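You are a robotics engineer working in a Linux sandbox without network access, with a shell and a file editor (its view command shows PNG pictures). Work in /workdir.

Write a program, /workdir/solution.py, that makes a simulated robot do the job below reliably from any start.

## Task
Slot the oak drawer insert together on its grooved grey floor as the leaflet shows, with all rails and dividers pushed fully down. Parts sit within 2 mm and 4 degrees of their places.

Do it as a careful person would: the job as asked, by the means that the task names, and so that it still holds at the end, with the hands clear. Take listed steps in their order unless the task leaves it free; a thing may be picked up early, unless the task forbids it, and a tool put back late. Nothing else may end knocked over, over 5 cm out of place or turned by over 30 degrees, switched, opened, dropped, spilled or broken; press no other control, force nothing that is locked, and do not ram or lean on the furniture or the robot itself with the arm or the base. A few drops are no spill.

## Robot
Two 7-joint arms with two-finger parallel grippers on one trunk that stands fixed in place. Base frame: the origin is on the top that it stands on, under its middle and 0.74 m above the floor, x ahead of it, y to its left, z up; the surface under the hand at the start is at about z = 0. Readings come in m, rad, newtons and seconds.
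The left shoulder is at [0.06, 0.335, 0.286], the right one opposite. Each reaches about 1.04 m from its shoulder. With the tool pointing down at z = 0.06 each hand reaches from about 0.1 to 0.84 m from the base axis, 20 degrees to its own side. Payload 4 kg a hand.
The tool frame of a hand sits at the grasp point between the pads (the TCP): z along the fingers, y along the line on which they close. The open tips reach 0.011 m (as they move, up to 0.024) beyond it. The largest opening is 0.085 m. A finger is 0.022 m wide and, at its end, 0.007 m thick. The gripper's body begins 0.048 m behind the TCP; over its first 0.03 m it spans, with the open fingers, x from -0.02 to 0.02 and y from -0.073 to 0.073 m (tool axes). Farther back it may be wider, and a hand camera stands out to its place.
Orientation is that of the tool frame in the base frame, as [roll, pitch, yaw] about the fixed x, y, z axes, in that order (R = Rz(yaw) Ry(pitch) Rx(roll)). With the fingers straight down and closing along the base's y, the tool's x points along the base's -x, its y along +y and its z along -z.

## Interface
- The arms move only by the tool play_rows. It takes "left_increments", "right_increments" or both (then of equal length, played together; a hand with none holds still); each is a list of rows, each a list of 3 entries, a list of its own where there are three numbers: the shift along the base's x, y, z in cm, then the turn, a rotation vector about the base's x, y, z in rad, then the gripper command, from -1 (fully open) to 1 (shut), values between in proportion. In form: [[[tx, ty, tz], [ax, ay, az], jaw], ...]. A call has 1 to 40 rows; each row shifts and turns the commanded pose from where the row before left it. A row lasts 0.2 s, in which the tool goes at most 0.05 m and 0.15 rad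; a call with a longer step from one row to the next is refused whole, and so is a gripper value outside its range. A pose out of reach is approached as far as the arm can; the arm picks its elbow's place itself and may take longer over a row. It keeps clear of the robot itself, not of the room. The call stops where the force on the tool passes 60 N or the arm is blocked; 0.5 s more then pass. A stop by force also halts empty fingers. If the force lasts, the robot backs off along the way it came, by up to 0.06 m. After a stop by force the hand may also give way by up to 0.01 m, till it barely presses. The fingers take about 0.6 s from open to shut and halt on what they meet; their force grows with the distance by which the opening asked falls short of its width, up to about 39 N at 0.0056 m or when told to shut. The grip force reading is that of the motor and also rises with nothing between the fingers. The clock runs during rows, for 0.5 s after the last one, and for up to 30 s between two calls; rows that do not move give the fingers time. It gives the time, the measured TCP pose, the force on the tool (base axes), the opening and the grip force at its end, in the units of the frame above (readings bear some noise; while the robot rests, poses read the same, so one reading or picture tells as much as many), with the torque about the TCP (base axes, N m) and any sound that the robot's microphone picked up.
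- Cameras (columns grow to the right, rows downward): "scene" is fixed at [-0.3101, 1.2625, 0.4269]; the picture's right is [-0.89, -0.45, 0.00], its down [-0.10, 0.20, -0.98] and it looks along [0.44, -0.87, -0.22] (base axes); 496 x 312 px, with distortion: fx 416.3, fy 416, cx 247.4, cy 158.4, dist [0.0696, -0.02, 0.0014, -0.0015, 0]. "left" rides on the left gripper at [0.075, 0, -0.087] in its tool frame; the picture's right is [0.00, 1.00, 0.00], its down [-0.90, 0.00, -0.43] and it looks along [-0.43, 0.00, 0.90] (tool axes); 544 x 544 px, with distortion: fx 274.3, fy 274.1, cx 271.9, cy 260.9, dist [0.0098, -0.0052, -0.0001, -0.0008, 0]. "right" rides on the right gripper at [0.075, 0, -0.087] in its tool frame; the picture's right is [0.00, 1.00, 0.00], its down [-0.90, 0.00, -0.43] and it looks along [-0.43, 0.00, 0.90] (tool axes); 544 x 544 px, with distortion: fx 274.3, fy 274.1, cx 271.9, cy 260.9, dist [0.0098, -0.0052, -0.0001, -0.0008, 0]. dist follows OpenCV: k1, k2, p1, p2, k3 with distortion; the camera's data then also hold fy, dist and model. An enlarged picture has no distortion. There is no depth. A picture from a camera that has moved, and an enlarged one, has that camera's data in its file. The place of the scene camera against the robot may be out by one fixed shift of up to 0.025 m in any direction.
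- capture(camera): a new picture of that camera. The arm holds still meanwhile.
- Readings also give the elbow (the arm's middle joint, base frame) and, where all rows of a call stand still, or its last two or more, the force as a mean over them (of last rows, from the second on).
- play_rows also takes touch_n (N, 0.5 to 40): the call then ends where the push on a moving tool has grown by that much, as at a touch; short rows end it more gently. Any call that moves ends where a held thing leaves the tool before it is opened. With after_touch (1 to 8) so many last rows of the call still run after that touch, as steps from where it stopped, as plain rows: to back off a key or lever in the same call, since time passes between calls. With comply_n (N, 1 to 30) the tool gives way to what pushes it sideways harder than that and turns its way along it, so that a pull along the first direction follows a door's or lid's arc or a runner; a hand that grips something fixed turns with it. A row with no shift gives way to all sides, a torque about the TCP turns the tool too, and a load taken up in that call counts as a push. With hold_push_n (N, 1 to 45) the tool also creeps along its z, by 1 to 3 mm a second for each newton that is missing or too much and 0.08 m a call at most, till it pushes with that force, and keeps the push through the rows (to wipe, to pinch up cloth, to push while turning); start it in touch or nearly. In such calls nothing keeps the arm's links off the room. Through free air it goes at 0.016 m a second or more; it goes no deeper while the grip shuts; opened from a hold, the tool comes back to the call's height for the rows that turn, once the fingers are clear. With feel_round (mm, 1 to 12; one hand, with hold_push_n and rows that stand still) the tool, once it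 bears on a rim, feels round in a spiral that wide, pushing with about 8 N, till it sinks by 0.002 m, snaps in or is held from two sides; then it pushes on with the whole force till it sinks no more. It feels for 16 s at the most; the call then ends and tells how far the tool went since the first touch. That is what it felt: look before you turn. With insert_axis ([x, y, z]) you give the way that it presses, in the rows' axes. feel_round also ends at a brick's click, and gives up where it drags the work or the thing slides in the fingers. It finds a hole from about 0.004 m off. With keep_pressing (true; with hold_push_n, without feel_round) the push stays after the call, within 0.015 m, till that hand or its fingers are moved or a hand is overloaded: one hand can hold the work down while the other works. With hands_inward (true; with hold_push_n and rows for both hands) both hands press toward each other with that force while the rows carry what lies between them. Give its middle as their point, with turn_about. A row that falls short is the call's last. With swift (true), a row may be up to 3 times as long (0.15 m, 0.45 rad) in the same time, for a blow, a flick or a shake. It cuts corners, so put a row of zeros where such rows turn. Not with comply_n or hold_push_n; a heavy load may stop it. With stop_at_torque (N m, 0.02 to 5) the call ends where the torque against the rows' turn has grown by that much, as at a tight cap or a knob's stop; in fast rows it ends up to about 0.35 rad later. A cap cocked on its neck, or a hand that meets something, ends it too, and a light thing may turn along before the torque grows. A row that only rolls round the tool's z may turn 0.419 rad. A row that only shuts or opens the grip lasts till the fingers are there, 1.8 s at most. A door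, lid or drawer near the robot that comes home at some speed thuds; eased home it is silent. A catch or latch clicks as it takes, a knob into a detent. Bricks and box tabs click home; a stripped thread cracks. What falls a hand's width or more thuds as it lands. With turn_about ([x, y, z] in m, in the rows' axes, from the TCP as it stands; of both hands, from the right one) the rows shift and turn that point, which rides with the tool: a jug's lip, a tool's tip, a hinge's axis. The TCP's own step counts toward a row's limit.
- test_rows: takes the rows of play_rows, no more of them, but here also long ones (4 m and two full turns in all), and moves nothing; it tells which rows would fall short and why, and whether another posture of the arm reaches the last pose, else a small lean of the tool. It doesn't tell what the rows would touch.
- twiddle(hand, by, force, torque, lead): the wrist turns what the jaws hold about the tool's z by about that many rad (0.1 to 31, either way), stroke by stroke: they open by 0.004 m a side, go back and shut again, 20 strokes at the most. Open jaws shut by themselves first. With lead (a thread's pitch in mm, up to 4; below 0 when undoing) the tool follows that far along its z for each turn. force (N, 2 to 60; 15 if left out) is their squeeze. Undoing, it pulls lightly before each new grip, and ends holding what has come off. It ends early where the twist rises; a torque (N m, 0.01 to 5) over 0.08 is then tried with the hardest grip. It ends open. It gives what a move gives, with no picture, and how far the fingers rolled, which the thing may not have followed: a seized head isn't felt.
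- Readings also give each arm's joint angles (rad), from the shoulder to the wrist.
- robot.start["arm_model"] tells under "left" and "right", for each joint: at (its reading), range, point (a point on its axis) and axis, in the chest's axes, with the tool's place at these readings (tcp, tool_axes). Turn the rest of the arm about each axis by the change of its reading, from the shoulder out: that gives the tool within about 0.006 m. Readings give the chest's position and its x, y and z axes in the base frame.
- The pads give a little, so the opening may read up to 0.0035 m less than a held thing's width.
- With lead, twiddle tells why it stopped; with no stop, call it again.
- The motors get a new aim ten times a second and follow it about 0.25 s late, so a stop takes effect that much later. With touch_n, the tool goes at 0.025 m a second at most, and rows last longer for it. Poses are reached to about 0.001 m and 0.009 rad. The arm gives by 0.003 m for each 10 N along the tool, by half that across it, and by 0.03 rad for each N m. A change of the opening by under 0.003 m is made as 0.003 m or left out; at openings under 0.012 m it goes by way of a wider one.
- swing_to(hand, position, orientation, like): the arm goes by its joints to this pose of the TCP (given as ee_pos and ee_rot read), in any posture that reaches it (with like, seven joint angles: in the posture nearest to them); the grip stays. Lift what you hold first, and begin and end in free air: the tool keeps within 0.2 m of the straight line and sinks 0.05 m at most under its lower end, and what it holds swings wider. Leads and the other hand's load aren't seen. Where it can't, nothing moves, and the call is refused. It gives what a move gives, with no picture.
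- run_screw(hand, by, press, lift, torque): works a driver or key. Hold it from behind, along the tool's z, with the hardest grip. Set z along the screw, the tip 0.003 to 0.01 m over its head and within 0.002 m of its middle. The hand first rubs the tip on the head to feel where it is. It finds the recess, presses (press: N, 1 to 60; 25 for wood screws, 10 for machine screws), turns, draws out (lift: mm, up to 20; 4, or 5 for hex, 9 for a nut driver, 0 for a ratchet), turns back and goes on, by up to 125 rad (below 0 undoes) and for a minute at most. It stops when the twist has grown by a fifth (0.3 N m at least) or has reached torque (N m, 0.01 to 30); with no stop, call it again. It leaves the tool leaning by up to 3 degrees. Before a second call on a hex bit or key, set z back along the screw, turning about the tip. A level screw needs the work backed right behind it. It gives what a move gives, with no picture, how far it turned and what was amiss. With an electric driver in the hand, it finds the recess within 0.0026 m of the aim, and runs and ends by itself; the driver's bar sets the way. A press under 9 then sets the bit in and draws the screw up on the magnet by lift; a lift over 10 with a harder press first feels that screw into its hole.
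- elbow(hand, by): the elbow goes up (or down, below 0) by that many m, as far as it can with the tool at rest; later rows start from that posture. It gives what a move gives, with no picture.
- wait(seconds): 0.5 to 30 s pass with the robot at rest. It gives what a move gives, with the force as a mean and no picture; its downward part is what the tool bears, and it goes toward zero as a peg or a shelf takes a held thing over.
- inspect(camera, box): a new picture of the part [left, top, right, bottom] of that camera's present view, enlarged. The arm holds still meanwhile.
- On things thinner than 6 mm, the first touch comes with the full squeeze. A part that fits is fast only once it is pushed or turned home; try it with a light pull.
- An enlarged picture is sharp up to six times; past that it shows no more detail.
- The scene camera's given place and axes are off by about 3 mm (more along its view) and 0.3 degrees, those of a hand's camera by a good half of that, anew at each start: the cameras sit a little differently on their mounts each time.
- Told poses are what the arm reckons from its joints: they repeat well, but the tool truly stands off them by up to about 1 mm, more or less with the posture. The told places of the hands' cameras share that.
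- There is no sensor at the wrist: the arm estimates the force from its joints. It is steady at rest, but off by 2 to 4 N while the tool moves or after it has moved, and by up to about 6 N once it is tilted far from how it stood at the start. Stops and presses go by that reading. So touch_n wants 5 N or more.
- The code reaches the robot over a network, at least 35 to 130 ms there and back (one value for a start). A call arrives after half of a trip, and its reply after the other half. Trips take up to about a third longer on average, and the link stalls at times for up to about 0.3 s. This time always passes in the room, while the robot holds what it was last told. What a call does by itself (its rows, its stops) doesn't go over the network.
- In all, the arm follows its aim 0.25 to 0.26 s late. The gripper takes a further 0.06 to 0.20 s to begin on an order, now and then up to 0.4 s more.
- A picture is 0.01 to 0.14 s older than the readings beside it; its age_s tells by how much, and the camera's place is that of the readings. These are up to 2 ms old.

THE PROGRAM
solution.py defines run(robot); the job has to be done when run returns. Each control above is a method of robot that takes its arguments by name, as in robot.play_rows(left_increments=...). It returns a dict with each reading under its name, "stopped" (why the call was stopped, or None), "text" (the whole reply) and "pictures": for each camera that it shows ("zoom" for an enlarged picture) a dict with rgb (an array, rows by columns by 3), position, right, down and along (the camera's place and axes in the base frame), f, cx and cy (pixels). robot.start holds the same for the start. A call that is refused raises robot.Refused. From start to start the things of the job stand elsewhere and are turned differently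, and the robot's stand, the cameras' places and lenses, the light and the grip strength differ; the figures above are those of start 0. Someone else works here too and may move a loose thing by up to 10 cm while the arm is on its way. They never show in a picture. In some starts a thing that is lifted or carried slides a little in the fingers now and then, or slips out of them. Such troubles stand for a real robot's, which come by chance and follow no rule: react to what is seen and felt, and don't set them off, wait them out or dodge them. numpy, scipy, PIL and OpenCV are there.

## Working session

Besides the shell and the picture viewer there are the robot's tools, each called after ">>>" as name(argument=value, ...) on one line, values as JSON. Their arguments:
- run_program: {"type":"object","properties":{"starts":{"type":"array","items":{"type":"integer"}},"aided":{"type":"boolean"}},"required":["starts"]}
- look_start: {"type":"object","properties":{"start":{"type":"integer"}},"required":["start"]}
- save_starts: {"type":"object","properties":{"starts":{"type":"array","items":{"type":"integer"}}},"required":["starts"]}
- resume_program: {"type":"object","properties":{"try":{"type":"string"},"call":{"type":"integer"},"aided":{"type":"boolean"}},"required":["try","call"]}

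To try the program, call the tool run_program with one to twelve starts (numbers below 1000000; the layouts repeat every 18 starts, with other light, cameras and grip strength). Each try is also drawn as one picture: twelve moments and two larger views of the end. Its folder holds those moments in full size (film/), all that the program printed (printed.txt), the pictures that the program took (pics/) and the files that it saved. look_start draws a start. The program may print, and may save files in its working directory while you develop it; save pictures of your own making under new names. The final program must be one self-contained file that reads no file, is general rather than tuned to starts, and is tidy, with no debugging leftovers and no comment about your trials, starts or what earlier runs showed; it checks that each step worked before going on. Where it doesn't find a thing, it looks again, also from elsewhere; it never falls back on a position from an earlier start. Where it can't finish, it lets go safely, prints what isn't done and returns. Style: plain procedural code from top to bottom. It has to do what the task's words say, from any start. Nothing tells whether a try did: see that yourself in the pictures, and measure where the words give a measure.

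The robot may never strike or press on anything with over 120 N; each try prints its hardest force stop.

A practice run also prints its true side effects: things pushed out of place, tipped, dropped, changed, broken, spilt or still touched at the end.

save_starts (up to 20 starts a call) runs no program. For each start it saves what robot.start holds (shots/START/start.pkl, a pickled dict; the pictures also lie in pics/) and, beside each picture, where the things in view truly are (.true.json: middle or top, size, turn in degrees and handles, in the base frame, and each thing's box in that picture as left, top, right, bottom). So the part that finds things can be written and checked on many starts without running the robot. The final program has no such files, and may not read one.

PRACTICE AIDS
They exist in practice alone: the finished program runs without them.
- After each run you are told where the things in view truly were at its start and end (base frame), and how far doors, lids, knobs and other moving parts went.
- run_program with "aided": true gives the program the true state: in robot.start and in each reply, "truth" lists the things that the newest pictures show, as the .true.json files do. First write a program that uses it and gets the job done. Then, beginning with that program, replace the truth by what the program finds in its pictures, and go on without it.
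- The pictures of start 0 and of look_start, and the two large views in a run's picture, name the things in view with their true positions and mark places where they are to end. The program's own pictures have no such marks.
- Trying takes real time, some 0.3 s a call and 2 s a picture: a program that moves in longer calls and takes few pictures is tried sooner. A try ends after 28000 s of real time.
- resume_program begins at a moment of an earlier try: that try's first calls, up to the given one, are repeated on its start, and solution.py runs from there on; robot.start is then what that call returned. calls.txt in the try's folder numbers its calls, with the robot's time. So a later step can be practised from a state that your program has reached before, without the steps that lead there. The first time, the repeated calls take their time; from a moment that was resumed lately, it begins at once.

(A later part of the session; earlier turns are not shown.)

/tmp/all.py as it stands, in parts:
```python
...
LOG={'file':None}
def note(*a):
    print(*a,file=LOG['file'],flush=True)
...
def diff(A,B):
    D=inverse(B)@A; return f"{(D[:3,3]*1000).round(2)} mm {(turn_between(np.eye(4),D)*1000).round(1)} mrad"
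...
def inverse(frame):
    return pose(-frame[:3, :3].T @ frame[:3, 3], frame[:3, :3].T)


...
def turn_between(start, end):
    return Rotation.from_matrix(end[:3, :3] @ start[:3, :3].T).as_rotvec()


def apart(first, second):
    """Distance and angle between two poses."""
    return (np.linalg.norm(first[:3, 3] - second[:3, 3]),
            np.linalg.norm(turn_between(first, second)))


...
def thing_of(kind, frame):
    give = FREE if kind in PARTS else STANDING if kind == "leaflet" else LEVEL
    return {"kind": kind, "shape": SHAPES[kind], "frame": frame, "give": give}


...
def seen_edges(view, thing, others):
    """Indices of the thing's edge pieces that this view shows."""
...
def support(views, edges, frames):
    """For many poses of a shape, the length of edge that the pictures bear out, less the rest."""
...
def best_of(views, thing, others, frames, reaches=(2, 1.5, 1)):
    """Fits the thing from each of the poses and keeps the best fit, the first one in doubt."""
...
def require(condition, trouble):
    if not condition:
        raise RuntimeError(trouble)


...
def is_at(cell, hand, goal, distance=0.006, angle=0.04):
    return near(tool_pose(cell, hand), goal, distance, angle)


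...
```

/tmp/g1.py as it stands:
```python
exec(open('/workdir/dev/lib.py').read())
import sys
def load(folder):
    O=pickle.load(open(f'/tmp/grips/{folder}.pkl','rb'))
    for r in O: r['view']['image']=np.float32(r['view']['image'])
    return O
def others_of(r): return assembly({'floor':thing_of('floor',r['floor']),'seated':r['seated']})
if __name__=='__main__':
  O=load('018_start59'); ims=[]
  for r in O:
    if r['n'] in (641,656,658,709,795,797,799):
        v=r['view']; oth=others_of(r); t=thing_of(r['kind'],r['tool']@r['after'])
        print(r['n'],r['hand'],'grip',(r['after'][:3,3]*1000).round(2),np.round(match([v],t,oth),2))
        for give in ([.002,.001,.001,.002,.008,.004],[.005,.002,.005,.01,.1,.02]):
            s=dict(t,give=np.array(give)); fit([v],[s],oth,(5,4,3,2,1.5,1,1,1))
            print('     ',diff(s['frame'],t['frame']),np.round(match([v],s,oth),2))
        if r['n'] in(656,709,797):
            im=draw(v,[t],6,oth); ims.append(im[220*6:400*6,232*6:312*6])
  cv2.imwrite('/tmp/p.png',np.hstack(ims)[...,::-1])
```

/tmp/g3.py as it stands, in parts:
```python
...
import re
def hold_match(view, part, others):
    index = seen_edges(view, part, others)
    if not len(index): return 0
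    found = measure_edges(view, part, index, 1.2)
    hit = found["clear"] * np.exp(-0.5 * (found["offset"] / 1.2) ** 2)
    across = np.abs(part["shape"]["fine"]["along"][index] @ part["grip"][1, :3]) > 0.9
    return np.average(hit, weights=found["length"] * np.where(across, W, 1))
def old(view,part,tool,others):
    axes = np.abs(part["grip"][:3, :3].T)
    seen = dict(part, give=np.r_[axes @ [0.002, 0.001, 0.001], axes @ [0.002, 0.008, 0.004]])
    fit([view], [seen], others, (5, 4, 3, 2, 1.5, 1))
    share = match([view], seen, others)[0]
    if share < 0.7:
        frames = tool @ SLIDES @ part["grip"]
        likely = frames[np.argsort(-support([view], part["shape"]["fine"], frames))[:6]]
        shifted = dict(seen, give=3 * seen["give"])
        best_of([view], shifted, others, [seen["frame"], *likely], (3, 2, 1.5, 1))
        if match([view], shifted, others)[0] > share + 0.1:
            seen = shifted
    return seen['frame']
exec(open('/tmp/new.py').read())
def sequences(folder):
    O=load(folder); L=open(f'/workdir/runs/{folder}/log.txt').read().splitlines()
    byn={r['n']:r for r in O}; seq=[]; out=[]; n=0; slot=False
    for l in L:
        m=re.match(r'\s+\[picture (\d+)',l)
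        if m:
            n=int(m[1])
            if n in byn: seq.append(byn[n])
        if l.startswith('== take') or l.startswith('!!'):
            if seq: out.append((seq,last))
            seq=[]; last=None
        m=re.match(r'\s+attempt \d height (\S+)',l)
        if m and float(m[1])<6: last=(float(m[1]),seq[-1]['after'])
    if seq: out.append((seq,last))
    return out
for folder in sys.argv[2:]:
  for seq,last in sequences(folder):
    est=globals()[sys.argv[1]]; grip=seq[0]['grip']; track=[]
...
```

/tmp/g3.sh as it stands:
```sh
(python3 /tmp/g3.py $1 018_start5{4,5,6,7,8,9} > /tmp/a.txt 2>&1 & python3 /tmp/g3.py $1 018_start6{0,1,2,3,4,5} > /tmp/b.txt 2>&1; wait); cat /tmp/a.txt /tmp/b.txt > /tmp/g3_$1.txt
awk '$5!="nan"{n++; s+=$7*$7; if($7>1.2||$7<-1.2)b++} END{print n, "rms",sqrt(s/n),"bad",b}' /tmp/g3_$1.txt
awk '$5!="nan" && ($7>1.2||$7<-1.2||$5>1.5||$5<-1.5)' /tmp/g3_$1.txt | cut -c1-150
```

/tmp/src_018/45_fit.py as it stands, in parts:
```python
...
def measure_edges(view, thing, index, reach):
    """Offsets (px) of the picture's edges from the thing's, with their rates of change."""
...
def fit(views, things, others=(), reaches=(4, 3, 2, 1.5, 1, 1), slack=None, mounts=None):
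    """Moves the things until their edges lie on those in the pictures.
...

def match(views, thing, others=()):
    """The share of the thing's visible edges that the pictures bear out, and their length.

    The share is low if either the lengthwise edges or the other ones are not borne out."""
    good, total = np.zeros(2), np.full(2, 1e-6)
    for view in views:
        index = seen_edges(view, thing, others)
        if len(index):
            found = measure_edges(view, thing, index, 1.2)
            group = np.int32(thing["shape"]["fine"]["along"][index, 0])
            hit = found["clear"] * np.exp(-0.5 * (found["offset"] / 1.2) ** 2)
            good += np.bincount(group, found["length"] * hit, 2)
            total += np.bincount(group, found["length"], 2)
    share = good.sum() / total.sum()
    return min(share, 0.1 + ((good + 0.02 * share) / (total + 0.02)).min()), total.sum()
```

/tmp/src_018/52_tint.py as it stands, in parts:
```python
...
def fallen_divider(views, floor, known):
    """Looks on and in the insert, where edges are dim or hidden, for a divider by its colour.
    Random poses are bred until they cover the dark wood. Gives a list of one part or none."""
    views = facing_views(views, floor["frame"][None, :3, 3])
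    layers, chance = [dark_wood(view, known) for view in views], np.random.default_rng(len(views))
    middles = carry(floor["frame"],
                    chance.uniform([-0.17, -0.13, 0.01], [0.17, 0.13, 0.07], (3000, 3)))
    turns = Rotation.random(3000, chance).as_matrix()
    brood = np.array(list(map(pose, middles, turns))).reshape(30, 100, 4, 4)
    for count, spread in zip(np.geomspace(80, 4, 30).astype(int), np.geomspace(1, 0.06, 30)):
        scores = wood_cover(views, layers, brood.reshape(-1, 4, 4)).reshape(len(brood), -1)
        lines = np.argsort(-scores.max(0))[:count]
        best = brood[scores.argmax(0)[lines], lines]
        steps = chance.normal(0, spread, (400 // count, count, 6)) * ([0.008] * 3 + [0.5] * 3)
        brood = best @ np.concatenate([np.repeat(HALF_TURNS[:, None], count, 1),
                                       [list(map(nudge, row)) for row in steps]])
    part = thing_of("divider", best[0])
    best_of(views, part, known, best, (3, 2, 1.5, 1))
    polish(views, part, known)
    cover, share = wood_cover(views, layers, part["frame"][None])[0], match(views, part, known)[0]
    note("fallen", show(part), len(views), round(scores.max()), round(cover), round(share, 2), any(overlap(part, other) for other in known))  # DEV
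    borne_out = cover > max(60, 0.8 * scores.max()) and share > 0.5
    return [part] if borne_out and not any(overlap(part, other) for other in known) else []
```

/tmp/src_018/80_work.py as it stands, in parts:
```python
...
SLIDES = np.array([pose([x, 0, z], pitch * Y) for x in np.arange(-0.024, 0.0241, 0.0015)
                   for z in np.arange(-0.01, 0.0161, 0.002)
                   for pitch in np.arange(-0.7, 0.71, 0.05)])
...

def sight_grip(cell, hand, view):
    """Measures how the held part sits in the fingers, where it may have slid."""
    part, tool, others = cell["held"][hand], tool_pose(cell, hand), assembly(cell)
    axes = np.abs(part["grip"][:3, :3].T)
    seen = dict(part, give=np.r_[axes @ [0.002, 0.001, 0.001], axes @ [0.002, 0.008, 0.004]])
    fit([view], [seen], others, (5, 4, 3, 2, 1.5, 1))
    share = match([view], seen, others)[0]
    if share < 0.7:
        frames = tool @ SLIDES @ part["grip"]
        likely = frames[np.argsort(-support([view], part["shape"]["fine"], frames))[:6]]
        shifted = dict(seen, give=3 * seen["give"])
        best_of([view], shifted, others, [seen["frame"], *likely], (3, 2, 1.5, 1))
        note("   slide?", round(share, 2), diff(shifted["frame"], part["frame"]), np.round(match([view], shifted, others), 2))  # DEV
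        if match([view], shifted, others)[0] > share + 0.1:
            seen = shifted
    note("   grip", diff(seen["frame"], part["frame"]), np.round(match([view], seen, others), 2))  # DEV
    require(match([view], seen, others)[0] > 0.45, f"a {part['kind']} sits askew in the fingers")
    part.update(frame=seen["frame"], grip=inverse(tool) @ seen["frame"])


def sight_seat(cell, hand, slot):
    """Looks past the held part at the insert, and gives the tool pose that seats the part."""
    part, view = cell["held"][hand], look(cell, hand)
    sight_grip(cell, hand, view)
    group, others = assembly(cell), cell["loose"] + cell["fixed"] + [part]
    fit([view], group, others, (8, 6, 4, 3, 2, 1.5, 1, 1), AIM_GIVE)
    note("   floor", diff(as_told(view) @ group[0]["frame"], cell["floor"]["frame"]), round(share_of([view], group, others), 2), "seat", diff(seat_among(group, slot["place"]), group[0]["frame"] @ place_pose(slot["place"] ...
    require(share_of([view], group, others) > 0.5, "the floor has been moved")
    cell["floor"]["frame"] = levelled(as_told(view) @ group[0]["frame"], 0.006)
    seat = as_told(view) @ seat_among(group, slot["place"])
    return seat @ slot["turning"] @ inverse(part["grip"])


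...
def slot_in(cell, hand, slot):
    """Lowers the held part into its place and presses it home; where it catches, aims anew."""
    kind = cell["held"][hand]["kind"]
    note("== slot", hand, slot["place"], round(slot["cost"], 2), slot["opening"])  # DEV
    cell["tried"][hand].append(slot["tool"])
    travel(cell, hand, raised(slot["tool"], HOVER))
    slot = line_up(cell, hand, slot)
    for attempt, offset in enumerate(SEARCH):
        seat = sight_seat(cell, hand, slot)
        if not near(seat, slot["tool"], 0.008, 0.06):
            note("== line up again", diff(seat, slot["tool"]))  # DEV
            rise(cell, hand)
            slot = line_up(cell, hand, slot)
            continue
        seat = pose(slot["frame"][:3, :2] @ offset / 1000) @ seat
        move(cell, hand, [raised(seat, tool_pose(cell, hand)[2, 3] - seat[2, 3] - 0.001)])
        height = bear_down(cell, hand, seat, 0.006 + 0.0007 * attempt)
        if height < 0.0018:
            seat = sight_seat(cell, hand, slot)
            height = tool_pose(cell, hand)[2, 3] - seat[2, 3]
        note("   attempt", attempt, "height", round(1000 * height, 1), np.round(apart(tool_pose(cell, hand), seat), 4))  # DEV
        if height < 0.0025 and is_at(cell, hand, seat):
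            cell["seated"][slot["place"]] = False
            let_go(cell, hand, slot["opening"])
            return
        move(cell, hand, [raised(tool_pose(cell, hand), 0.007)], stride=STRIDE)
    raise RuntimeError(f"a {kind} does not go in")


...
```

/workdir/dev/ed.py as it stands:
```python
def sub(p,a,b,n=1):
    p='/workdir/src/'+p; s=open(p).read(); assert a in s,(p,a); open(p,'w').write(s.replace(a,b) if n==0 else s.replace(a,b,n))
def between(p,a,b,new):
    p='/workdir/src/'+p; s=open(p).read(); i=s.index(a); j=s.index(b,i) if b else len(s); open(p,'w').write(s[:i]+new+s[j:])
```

View /tmp/p.png

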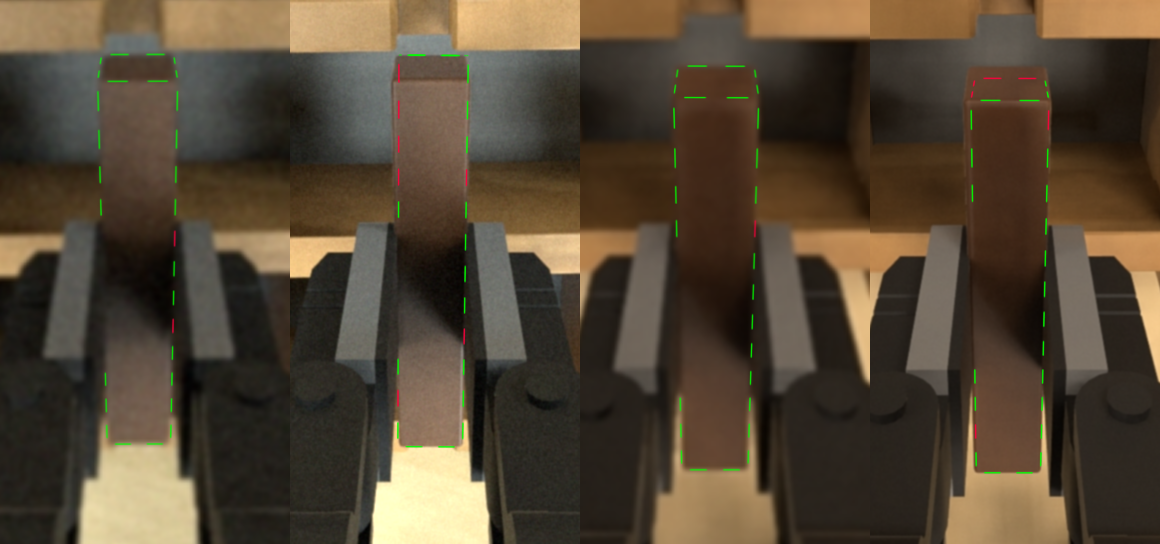

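```bash
cd /workdir && python3 - <<'E'
import sys; sys.path.insert(0,'dev')
from ed import *
f='80_work.py'
between(f,'def sight_grip(','def sight_seat(','''def hold_match(view, part, others):
    """Like match, but the edges that run from finger to finger count most: they show a slide."""
    index = seen_edges(view, part, others)
    if not len(index):
        return 0.0
    found = measure_edges(view, part, index, 1.2)
    across = np.abs(part["shape"]["fine"]["along"][index] @ part["grip"][1, :3]) > 0.9
    return np.average(borne_out(found), weights=found["length"] * np.where(across, 3, 1))


def likelier_hold(view, seen, rival, others):
    gain = hold_match(view, rival, others) - hold_match(view, seen, others)
    note("   slide?", round(gain, 2), diff(rival["frame"], seen["frame"]))  # DEV
    return rival if gain > 0.09 else seen


def sight_grip(cell, hand, view):
    """Measures how the held part sits in the fingers, where it may have slid or tipped."""
    part, tool, others = cell["held"][hand], tool_pose(cell, hand), assembly(cell)
    axes = np.abs(part["grip"][:3, :3].T)
    give = np.r_[axes @ [0.002, 0.001, 0.001], axes @ [0.002, 0.008, 0.004]]
    seen = dict(part, give=give)
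    sunk = dict(part, give=np.r_[axes @ [0.005, 0.001, 0.005], give[3:]])
    fit([view], [seen], others, (5, 4, 3, 2, 1.5, 1))
    fit([view], [sunk], others, (8, 6, 4, 3, 2, 1.5, 1))
    seen = likelier_hold(view, seen, sunk, others)
    if hold_match(view, seen, others) < 0.65:
        frames = tool @ SLIDES @ part["grip"]
        likely = frames[np.argsort(-support([view], part["shape"]["fine"], frames))[:6]]
        tipped = dict(seen, give=3 * give)
        best_of([view], tipped, others, [seen["frame"], *likely], (3, 2, 1.5, 1))
        seen = likelier_hold(view, seen, tipped, others)
    note("   grip", diff(seen["frame"], part["frame"]), np.round(match([view], seen, others), 2))  # DEV
    require(match([view], seen, others)[0] > 0.45, f"a {part['kind']} sits askew in the fingers")
    part.update(frame=seen["frame"], grip=inverse(tool) @ seen["frame"])


''')
sub(f,'np.arange(-0.01, 0.0161, 0.002)','np.arange(-0.01, 0.0181, 0.002)')
between(f,'''        if height < 0.0018:''','''            cell["seated"][slot["place"]] = False''','''        # Only a cross rail can catch just above its seat; any other part that stops there is in.
        leeway = 0.006 if attempt and kind != "cross rail" else 0.0025
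        if height < leeway:
            seat = sight_seat(cell, hand, slot)
            height = tool_pose(cell, hand)[2, 3] - seat[2, 3]
        note("   attempt", attempt, "height", round(1000 * height, 1), np.round(apart(tool_pose(cell, hand), seat), 4))  # DEV
        if height < leeway and is_at(cell, hand, seat, 0.008, 0.06):
''')
f='45_fit.py'
sub(f,'''            hit = found["clear"] * np.exp(-0.5 * (found["offset"] / 1.2) ** 2)
            good += np.bincount(group, found["length"] * hit, 2)
''','''            good += np.bincount(group, found["length"] * borne_out(found), 2)
''')
sub(f,'''def match(views''','''def borne_out(found):
    return found["clear"] * np.exp(-0.5 * (found["offset"] / 1.2) ** 2)


def match(views''')
f='52_tint.py'
sub(f,'    borne_out = cover >','    sure = cover >')
sub(f,'return [part] if borne_out and','return [part] if sure and')
E
python3 dev/build.py && cat >> /tmp/new.py <<'E'
def real(view,part,tool,others):
    global tool_pose,assembly
    keep=tool_pose,assembly; tool_pose=lambda *a:tool; assembly=lambda *a:others; import io; LOG['file']=io.StringIO()
    p=dict(part)
    try: sight_grip({'held':{'h':p}},'h',view)
    except RuntimeError as e: print(e)
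    tool_pose,assembly=keep
    return p['frame']
E
python3 - <<'E'
s=open('/tmp/g3.py').read(); i=s.index('def hold_match'); j=s.index('def old'); open('/tmp/g3.py','w').write(s[:i]+s[j:])
E
bash /tmp/g3.sh real | head -1; grep -c askew /tmp/g3_real.txt; diff /tmp/g3_real.txt /tmp/g3_new.txt | cut -c1-140 | head; sed -n '/^def slot_in/,/^def put_aside/p' src/80_work.py
```

```text
1873 lines
132 rms 0.795251 bad 10
0
12c12
< 54 513 d true  4.3 err  3.0 :  0.9  0.1   -1 | -0.9  4.7   -8 | -2.9  7.3   -7
---
> 54 513 d true  4.3 err -1.8 :  0.5  2.3   55 |  0.7  2.3   53 |  1.4  2.5   53
22c22
< 55 387 d true 12.2 err -0.2 :  2.8  2.0   50 | -0.4 12.0  -45 | -0.4 12.0  -44 | -0.4 12.3  -43 | -0.5 11.8  -43
---
> 55 387 d true 12.2 err -0.1 :  2.4  3.1    1 | -0.5 12.2  -46 | -0.5 12.1  -46 | -0.5 12.4  -44 | -0.6 11.9  -45
98c98
< 61 454 d true -1.0 err  0.6 : -0.1 -0.1   -4 | -1.7 -0.3   -5 | -1.2 -0.4   -3 | -0.3 -8.9 -105
def slot_in(cell, hand, slot):
    """Lowers the held part into its place and presses it home; where it catches, aims anew."""
    kind = cell["held"][hand]["kind"]
    note("== slot", hand, slot["place"], round(slot["cost"], 2), slot["opening"])  # DEV
    cell["tried"][hand].append(slot["tool"])
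    travel(cell, hand, raised(slot["tool"], HOVER))
    slot = line_up(cell, hand, slot)
    for attempt, offset in enumerate(SEARCH):
        seat = sight_seat(cell, hand, slot)
        if not near(seat, slot["tool"], 0.008, 0.06):
            note("== line up again", diff(seat, slot["tool"]))  # DEV
            rise(cell, hand)
            slot = line_up(cell, hand, slot)
            continue
        seat = pose(slot["frame"][:3, :2] @ offset / 1000) @ seat
        move(cell, hand, [raised(seat, tool_pose(cell, hand)[2, 3] - seat[2, 3] - 0.001)])
        height = bear_down(cell, hand, seat, 0.006 + 0.0007 * attempt)
        # Only a cross rail can catch just above its seat; any other part that stops there is in.
        leeway = 0.006 if attempt and kind != "cross rail" else 0.0025
        if height < leeway:
            seat = sight_seat(cell, hand, slot)
            height = tool_pose(cell, hand)[2, 3] - seat[2, 3]
        note("   attempt", attempt, "height", round(1000 * height, 1), np.round(apart(tool_pose(cell, hand), seat), 4))  # DEV
        if height < leeway and is_at(cell, hand, seat, 0.008, 0.06):
            cell["seated"][slot["place"]] = False
            let_go(cell, hand, slot["opening"])
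            return
        move(cell, hand, [raised(tool_pose(cell, hand), 0.007)], stride=STRIDE)
    raise RuntimeError(f"a {kind} does not go in")


def put_aside(cell, hand):
```

```bash
cd /workdir && cat > /tmp/g4.py <<'E'
exec(open('/tmp/g3.py').read().split('for folder in sys.argv')[0])
import io
for folder in sys.argv[1:]:
  for seq,last in sequences(folder):
    grip=g0=seq[0]['grip']
    tz=1000*(last[1][2,3]-g0[2,3])+last[0] if last else np.nan
    for k,r in enumerate(seq[:7]):
        part=dict(thing_of(r['kind'],r['tool']@grip),grip=grip); oth=others_of(r)
        F=real(r['view'],part,r['tool'],oth); grip=inverse(r['tool'])@F
        S=[l for l in LOG['file'].getvalue().splitlines() if 'slide?' in l]
        for j,l in enumerate(S):
            if float(l.split()[1])>0.07: print(folder[-2:],r['n'],k,r['kind'][0],'true %4.1f now %4.1f %4.1f %4.0f'%(tz,1000*(grip[0,3]-g0[0,3]),1000*(grip[2,3]-g0[2,3]),1000*turn_between(g0,grip)[1]),['sunk','TIPD'][j],l.split()[1],'-> %.2f'%hold_match(r['view'],dict(part,frame=F),oth))
E
(python3 /tmp/g4.py 018_start5{4,5,6,7,8,9} > /tmp/a.txt 2>&1 & python3 /tmp/g4.py 018_start6{0,1,2,3,4,5} > /tmp/b.txt 2>&1; wait); cat /tmp/a.txt /tmp/b.txt
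```

```text
54 239 1 l true  0.3 now  0.3  0.7   -1 sunk 0.09 -> 0.72
54 327 1 l true  4.4 now  2.0  4.7    2 sunk 0.19 -> 0.74
54 373 1 d true -0.1 now -0.5  0.8  -13 TIPD 0.34 -> 0.87
54 515 1 d true  4.3 now -0.9  4.7   -8 sunk 0.13 -> 0.86
54 515 1 d true  4.3 now -0.9  4.7   -8 TIPD 0.23 -> 0.86
54 538 2 d true  4.3 now -2.9  7.3   -7 sunk 0.16 -> 0.83
55 346 2 d true  4.1 now -0.0  3.9   -2 sunk 0.22 -> 0.74
55 387 0 d true 12.2 now  2.8  2.0   50 sunk 0.31 -> 0.72
55 387 0 d true 12.2 now  2.8  2.0   50 TIPD 0.09 -> 0.72
55 389 1 d true 12.2 now -0.4 12.0  -45 sunk 0.15 -> 0.86
55 389 1 d true 12.2 now -0.4 12.0  -45 TIPD 0.25 -> 0.86
57 176 2 l true  1.8 now  0.4  1.5   -8 sunk 0.08 -> 0.74
57 466 3 d true  3.6 now  1.6  1.5   -1 sunk 0.29 -> 0.67
57 468 4 d true  3.6 now -1.0  3.7   -1 sunk 0.18 -> 0.72
57 494 6 d true  3.6 now -0.6  2.0   -1 sunk 0.17 -> 0.72
58 70 1 c true  5.1 now  1.1  4.7    1 sunk 0.26 -> 0.82
58 394 0 d true  6.7 now  1.3  5.5   72 TIPD 0.34 -> 0.82
58 449 0 d true  3.8 now -0.2  3.7   -0 sunk 0.21 -> 0.82
59 221 1 l true  4.2 now -0.9  4.2   -3 sunk 0.12 -> 0.82
59 420 1 d true  1.3 now -0.2  0.2    2 sunk 0.08 -> 0.68
59 656 0 d true  3.2 now -0.9  3.6   -1 sunk 0.13 -> 0.84
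61 67 0 c true  5.5 now  0.6  3.8    1 sunk 0.22 -> 0.75
61 110 3 c true -0.4 now -0.0 -0.3   -8 sunk 0.09 -> 0.72
61 365 1 d true  3.7 now  1.1  3.5   -9 sunk 0.22 -> 0.80
61 365 1 d true  3.7 now  1.1  3.5   -9 TIPD 0.16 -> 0.80
61 482 3 d true -1.0 now -0.3 -8.9 -105 TIPD 0.1 -> 0.71
62 71 2 c true 15.0 now  1.1 16.3   -8 TIPD 0.35 -> 0.85
62 487 0 d true  9.9 now  2.3  0.9    1 sunk 0.33 -> 0.67
62 489 1 d true  9.9 now -0.4 10.6    8 TIPD 0.24 -> 0.81
62 515 3 d true  9.9 now -2.2 12.1    9 sunk 0.17 -> 0.86
63 347 1 d true  1.3 now  0.4  0.8   -2 TIPD 0.08 -> 0.65
64 574 0 d true  nan now -9.6 -6.8  515 sunk 0.26 -> 0.70
64 574 0 d true  nan now -9.6 -6.8  515 TIPD 0.1 -> 0.70
65 354 3 d true  0.7 now  0.1  0.4   -1 sunk 0.08 -> 0.64
```

```bash
cd /workdir && cat src/80_work.py
```

```text
# ---------------------------------------------------------------- handling the parts

AIM_GIVE = np.array([0.003] * 3 + [0.01] * 3)
AT_REST = np.array([0.001, 0.001, 0.0005, 0.003, 0.003, 0.01])
SLIDES = np.array([pose([x, 0, z], pitch * Y) for x in np.arange(-0.024, 0.0241, 0.0015)
                   for z in np.arange(-0.01, 0.0181, 0.002)
                   for pitch in np.arange(-0.7, 0.71, 0.05)])
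SEARCH = [(0, 0), (0, 0), (0.6, 0.6), (-0.6, -0.6), (0.6, -0.6), (-0.6, 0.6), (1.3, 0), (-1.3, 0)]
STRIDE = 0.003


def sight_part(cell, hand, part):
    """Looks at a part from close by, and gives its pose as this arm has to reckon with it."""
    view = look(cell, hand)
    others = [dict(thing, give=VIEW_GIVE) for thing in landmarks(without(scenery(cell), part))]
    seen = dict(part, give=AT_REST)
    fit([view], [seen] + others, (), (6, 4, 3, 2, 1.5, 1), 2 * VIEW_GIVE)
    share = match([view], seen, others)[0]
    note("   sight", diff(as_told(view) @ seen["frame"], part["frame"]), round(share, 2))  # DEV
    require(share > 0.4, f"a {part['kind']} is not where it was")
    return as_told(view) @ seen["frame"]


def hold_match(view, part, others):
    """Like match, but the edges that run from finger to finger count most: they show a slide."""
    index = seen_edges(view, part, others)
    if not len(index):
        return 0.0
    found = measure_edges(view, part, index, 1.2)
    across = np.abs(part["shape"]["fine"]["along"][index] @ part["grip"][1, :3]) > 0.9
    return np.average(borne_out(found), weights=found["length"] * np.where(across, 3, 1))


def likelier_hold(view, seen, rival, others):
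    gain = hold_match(view, rival, others) - hold_match(view, seen, others)
    note("   slide?", round(gain, 2), diff(rival["frame"], seen["frame"]))  # DEV
    return rival if gain > 0.09 else seen


def sight_grip(cell, hand, view):
    """Measures how the held part sits in the fingers, where it may have slid or tipped."""
    part, tool, others = cell["held"][hand], tool_pose(cell, hand), assembly(cell)
    axes = np.abs(part["grip"][:3, :3].T)
    give = np.r_[axes @ [0.002, 0.001, 0.001], axes @ [0.002, 0.008, 0.004]]
    seen = dict(part, give=give)
    sunk = dict(part, give=np.r_[axes @ [0.005, 0.001, 0.005], give[3:]])
    fit([view], [seen], others, (5, 4, 3, 2, 1.5, 1))
    fit([view], [sunk], others, (8, 6, 4, 3, 2, 1.5, 1))
    seen = likelier_hold(view, seen, sunk, others)
    if hold_match(view, seen, others) < 0.65:
        frames = tool @ SLIDES @ part["grip"]
        likely = frames[np.argsort(-support([view], part["shape"]["fine"], frames))[:6]]
        tipped = dict(seen, give=3 * give)
        best_of([view], tipped, others, [seen["frame"], *likely], (3, 2, 1.5, 1))
        seen = likelier_hold(view, seen, tipped, others)
    note("   grip", diff(seen["frame"], part["frame"]), np.round(match([view], seen, others), 2))  # DEV
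    require(match([view], seen, others)[0] > 0.45, f"a {part['kind']} sits askew in the fingers")
    part.update(frame=seen["frame"], grip=inverse(tool) @ seen["frame"])


def sight_seat(cell, hand, slot):
    """Looks past the held part at the insert, and gives the tool pose that seats the part."""
    part, view = cell["held"][hand], look(cell, hand)
    sight_grip(cell, hand, view)
    group, others = assembly(cell), cell["loose"] + cell["fixed"] + [part]
    fit([view], group, others, (8, 6, 4, 3, 2, 1.5, 1, 1), AIM_GIVE)
    note("   floor", diff(as_told(view) @ group[0]["frame"], cell["floor"]["frame"]), round(share_of([view], group, others), 2), "seat", diff(seat_among(group, slot["place"]), group[0]["frame"] @ place_pose(slot["place"])))  # DEV
    require(share_of([view], group, others) > 0.5, "the floor has been moved")
    cell["floor"]["frame"] = levelled(as_told(view) @ group[0]["frame"], 0.006)
    seat = as_told(view) @ seat_among(group, slot["place"])
    return seat @ slot["turning"] @ inverse(part["grip"])


def let_go(cell, hand, opening):
    cell["held"].pop(hand, None)
    set_gap(cell, hand, opening)
    move(cell, hand, [backed(tool_pose(cell, hand), 0.07)], stride=0.015)


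def take(cell, pick):
    """Closes a hand on a part, after two looks at it on the way in."""
    hand, part, goal = pick["hand"], pick["part"], pick["tool"]
    note("== take", hand, show(part), "cost", round(pick["cost"], 2), "at", pick["held_at"][:3, 3], "way", pick["held_at"][:3, 2], "depth", pick["depth"], "opening", pick["opening"])  # DEV
    cell["tried"][hand].append(goal)
    set_gap(cell, hand, pick["opening"])
    travel(cell, hand, backed(goal, HOVER))
    for distance in (0.02, 0.008):
        goal = sight_part(cell, hand, part) @ pick["held_at"]
        move(cell, hand, [backed(goal, pick["depth"] + distance)], touch_n=8)
    move(cell, hand, [backed(goal, pick["depth"] + 0.003), goal], touch_n=8)
    note("   at grasp", diff(tool_pose(cell, hand), goal), reading(cell, hand, "contact_force"))  # DEV
    arrived = is_at(cell, hand, goal, 0.003)
    if arrived:
        set_gap(cell, hand, 0)
    note("   closed", reading(cell, hand, "finger_gap"), reading(cell, hand, "grip_force"), reading(cell, hand, "contact_force"))  # DEV
    if not arrived or abs(reading(cell, hand, "finger_gap") - pick["width"] + 0.001) > 0.003:
        let_go(cell, hand, pick["opening"])
        raise RuntimeError(f"the {hand} hand did not get hold of a {part['kind']}")
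    miss = (inverse(tool_pose(cell, hand)) @ goal)[:3, 3] * [1, 0, 1]
    cell["loose"], cell["setbacks"] = without(cell["loose"], part), 0
    cell["held"][hand] = dict(part, grip=pose(miss) @ inverse(pick["held_at"]), width=pick["width"])


def hand_over(cell, giver, places):
    """Passes the held part to the other hand, which takes it by its top; tells whether it could."""
    for _ in range(3):
        meeting = choose_meeting(cell, giver, places)
        if meeting is None:
            break
        note("== meeting", meeting[:3, 3], meeting[:3, 2])  # DEV
        cell["tried"][giver].append(meeting)
        travel(cell, giver, meeting)
        sight_grip(cell, giver, look(cell, giver))
        pick = choose_taking(cell, giver, tool_pose(cell, giver), places)
        if pick:
            take(cell, pick)
            let_go(cell, giver, cell["held"][giver]["width"] + 0.014)
            park(cell, giver)
            return True
    return False


def bear_down(cell, hand, seat, press):
    """Lowers the tool in short steps, steering toward the seat, until the arm has given way by
    press; then eases off. Gives the height above the seat at which it came to bear."""
    lag, height = 0.0, tool_pose(cell, hand)[2, 3] - seat[2, 3]
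    while lag < press and height > -0.006:
        tool = tool_pose(cell, hand)
        halfway = pose([*(tool[:2, 3] + seat[:2, 3]) / 2, tool[2, 3] - STRIDE],
                       pose(turn=turn_between(tool, seat) / 2)[:3, :3] @ tool[:3, :3])
        move(cell, hand, [halfway])
        before, height = height, tool_pose(cell, hand)[2, 3] - seat[2, 3]
        lag = max(lag + STRIDE - (before - height), 0)
        note("      down", diff(tool_pose(cell, hand), seat), round(lag * 1000, 1), reading(cell, hand, "contact_force"))  # DEV
    move(cell, hand, [raised(tool_pose(cell, hand), lag)])
    return height


def line_up(cell, hand, slot):
    """Brings the held part from well above to just over its place; gives the slot as seen."""
    part = cell["held"][hand]
    slot = dict(slot, tool=sight_seat(cell, hand, slot))
    room = room_cost(slot, dict(part, frame=slot["frame"]), scenery(cell))
    require(room < np.inf and slot["tool"][2, 2] < -0.75,
            f"a {part['kind']} has slid too far in the fingers")
    heights = (HOVER, ENTRY[part["kind"]] + 0.012)
    move(cell, hand, [raised(slot["tool"], height) for height in heights], touch_n=10)
    return slot


def slot_in(cell, hand, slot):
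    """Lowers the held part into its place and presses it home; where it catches, aims anew."""
    kind = cell["held"][hand]["kind"]
    note("== slot", hand, slot["place"], round(slot["cost"], 2), slot["opening"])  # DEV
    cell["tried"][hand].append(slot["tool"])
    travel(cell, hand, raised(slot["tool"], HOVER))
    slot = line_up(cell, hand, slot)
    for attempt, offset in enumerate(SEARCH):
        seat = sight_seat(cell, hand, slot)
        if not near(seat, slot["tool"], 0.008, 0.06):
            note("== line up again", diff(seat, slot["tool"]))  # DEV
            rise(cell, hand)
            slot = line_up(cell, hand, slot)
            continue
        seat = pose(slot["frame"][:3, :2] @ offset / 1000) @ seat
        move(cell, hand, [raised(seat, tool_pose(cell, hand)[2, 3] - seat[2, 3] - 0.001)])
        height = bear_down(cell, hand, seat, 0.006 + 0.0007 * attempt)
        # Only a cross rail can catch just above its seat; any other part that stops there is in.
        leeway = 0.006 if attempt and kind != "cross rail" else 0.0025
        if height < leeway:
            seat = sight_seat(cell, hand, slot)
            height = tool_pose(cell, hand)[2, 3] - seat[2, 3]
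        note("   attempt", attempt, "height", round(1000 * height, 1), np.round(apart(tool_pose(cell, hand), seat), 4))  # DEV
        if height < leeway and is_at(cell, hand, seat, 0.008, 0.06):
            cell["seated"][slot["place"]] = False
            let_go(cell, hand, slot["opening"])
            return
        move(cell, hand, [raised(tool_pose(cell, hand), 0.007)], stride=STRIDE)
    raise RuntimeError(f"a {kind} does not go in")


def put_aside(cell, hand):
    """Sets the held part down on a free spot of the table, or else on whatever is beneath it."""
    part, spot = cell["held"][hand], choose_spot(cell, hand)
    if spot:
        note("== aside", hand, show(dict(part, frame=spot["frame"])), round(spot["cost"], 2))  # DEV
        cell["tried"][hand].append(spot["tool"])
        travel(cell, hand, raised(spot["tool"], HOVER))
    move(cell, hand, [raised(tool_pose(cell, hand), -0.003 - outline(part)[:, 2].min())], touch_n=7)
    move(cell, hand, [raised(tool_pose(cell, hand), 0.001)])
    cell["loose"].append(thing_of(part["kind"], part["frame"]))
    let_go(cell, hand, spot["opening"] if spot else part["width"] + 0.008)
    require(outline(part)[:, 2].min() < 0.005, f"a {part['kind']} was not set down flat")


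def drag(cell, hand, tool, shift):
    """Presses the shut fingertips on a part and slides it along."""
    note("== drag", hand, tool[:3, 3], shift)  # DEV
    cell["tried"][hand].append(tool)
    park(cell, OTHER[hand])
    set_gap(cell, hand, 0)
    travel(cell, hand, backed(tool, HOVER))
    move(cell, hand, [backed(tool, -0.003)], touch_n=7)
    start = tool_pose(cell, hand)
    move(cell, hand, [start] * 6 + [pose(shift) @ start], stride=0.003, hold_push_n=15)
    note("   dragged", diff(tool_pose(cell, hand), start), reading(cell, hand, "contact_force"))  # DEV
    rise(cell, hand)
```

```bash
cd /workdir && cat src/90_run.py
```

```text
# ---------------------------------------------------------------- the job

TIME_ALLOWED = 6000


def is_stray(cell, part):
    """Whether a loose part has to be taken up before any other is slotted in."""
    points = carry(inverse(cell["floor"]["frame"]), outline(part))
    over_floor = (np.abs(points[:, :2]) < SHAPES["floor"]["half"][:2] - 0.001).all(1)
    return "stuck" in part or over_floor.any()


def make_room(cell, parts, places):
    """Marks a slotted part to be taken out, where the insert keeps the fingers from a part."""
    emptied = dict(cell, seated=())
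    stuck = next((part for part in parts if choose_pick(emptied, [part], places)), None)
    seated = sorted(assembly(cell)[1:], key=functools.partial(clearance, stuck)) if stuck else []
    for blocker in seated:
        for _ in range(2):
            blocker = next((part for part in seated if pins(part, blocker)), blocker)
        remaining = set(cell["seated"]) - {blocker["place"]}
        if choose_pick(dict(cell, seated=remaining), [blocker], places):
            note("== unseat", blocker["place"], "for", show(stuck))  # DEV
            stuck["stuck"] = True
            unseat(cell, blocker)
            return
    for part in parts:
        plan = choose_drag(cell, part, places)
        if plan:
            drag(cell, plan["hand"], plan["tool"], plan["shift"])
            raise RuntimeError(f"a {part['kind']} had to be dragged free")
    raise RuntimeError(f"no {places[0][0]} is in sight and within reach")


def fill_place(cell, places):
    """Fills one of the places, unless a part first has to be moved out of the way or taken anew."""
    kind = places[0][0]
    strays = [part for part in cell["loose"] if is_stray(cell, part)]
    parts = strays or of_kind(cell["loose"], kind)
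    beside = [other for other in without(cell["loose"], *parts)
              if any(clearance(other, part) < 0.03 for part in parts)]
    pick = choose_pick(cell, parts, places) or choose_pick(cell, beside, places)
    if not pick:
        make_room(cell, parts, places)
        return
    hand, slot = pick["hand"], None
    park(cell, OTHER[hand])
    take(cell, pick)
    rise(cell, hand)
    sight_grip(cell, hand, look(cell, hand))
    if pick["part"]["kind"] == kind and pick["depth"] > 0.006 and not without(strays, pick["part"]):
        slot = choose_slot(cell, hand, inverse(cell["held"][hand]["grip"]), places)
        if not slot and hand_over(cell, hand, places):
            hand = OTHER[hand]
            slot = choose_slot(cell, hand, inverse(cell["held"][hand]["grip"]), places)
    if slot:
        slot_in(cell, hand, slot)
    else:
        put_aside(cell, hand)


def free_hands(cell):
    """Gets both hands into free air with nothing in them."""
    if len(cell["held"]) == 2:
        giver = next(iter(cell["held"]))
        let_go(cell, giver, cell["held"][giver]["width"] + 0.014)
    for hand in HANDS:
        rise(cell, hand)
        step_clear(cell, hand)
    for hand in list(cell["held"]):
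        if route(cell, OTHER[hand], PARKS[OTHER[hand]]):
            park(cell, OTHER[hand])
        put_aside(cell, hand)


def run(robot):
    # "seated" tells for each place that has been filled whether it has been checked since;
    # "setbacks" counts the troubles since a part was last taken up.
    cell = {"robot": robot, "now": dict(robot.start), "floor": None, "fixed": [TRUNK], "loose": [],
            "seated": {}, "held": {}, "surveys": 0, "setbacks": 0,
            "jaw": dict.fromkeys(HANDS, -1.0),
            "arms": {hand: read_arm(robot.start, hand) for hand in HANDS},
            "mounts": {hand: np.eye(4) for hand in HANDS}, "tried": {hand: [] for hand in HANDS}}
    for hand in HANDS:
        rise(cell, hand, 0.36)
    surveyed = False
    while cell["setbacks"] < 5 and cell["now"]["time"] < TIME_ALLOWED:
        try:
            if not surveyed:
                free_hands(cell)
                survey(cell)
                surveyed = True
            step = next((step for step in STEPS if not all(map(cell["seated"].get, step))), None)
            if step is None:
                break
            places = [place for place in step if place not in cell["seated"]]
            if places:
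                fill_place(cell, places)
            else:
                check_seats(cell)
        except (RuntimeError, robot.Refused) as trouble:
            print(f"Trouble: {trouble}.")
            note("!! TROUBLE", trouble)  # DEV
            surveyed = False
            cell["setbacks"] += 1
    for clear_up in [free_hands] + [functools.partial(park, hand=hand) for hand in HANDS]:
        try:
            clear_up(cell)
        except (RuntimeError, robot.Refused) as trouble:
            print(f"Trouble: {trouble}.")
    undone = [place for step in STEPS for place in step if not cell["seated"].get(place)]
    print(f"Not done: {undone}." if undone else "All rails and dividers are slotted in.")
```

```bash
cd /workdir && python3 - <<'EOF'
import sys
sys.path.insert(0,'dev')
from ed import sub
sub('80_work.py','''def likelier_hold(view, seen, rival, others):
    gain = hold_match(view, rival, others) - hold_match(view, seen, others)
    note("   slide?", round(gain, 2), diff(rival["frame"], seen["frame"]))  # DEV
    return rival if gain > 0.09 else seen
''','''def likelier_hold(view, seen, rival, others, margin):
    gain = hold_match(view, rival, others) - hold_match(view, seen, others)
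    note("   slide?", round(gain, 2), diff(rival["frame"], seen["frame"]))  # DEV
    return rival if gain > margin else seen
''')
sub('80_work.py','likelier_hold(view, seen, sunk, others)','likelier_hold(view, seen, sunk, others, 0.09)')
sub('80_work.py','likelier_hold(view, seen, tipped, others)','likelier_hold(view, seen, tipped, others, 0.13)')
EOF
python3 dev/build.py final && wc -l solution.py && grep -nE '^.{101,}$' solution.py; grep -n 'note(' solution.py; python3 -m pyflakes solution.py 2>&1 | head; cp -r src /tmp/src_019
```

```text
1818 lines
1818 solution.py
python3.13: No module named pyflakes
```

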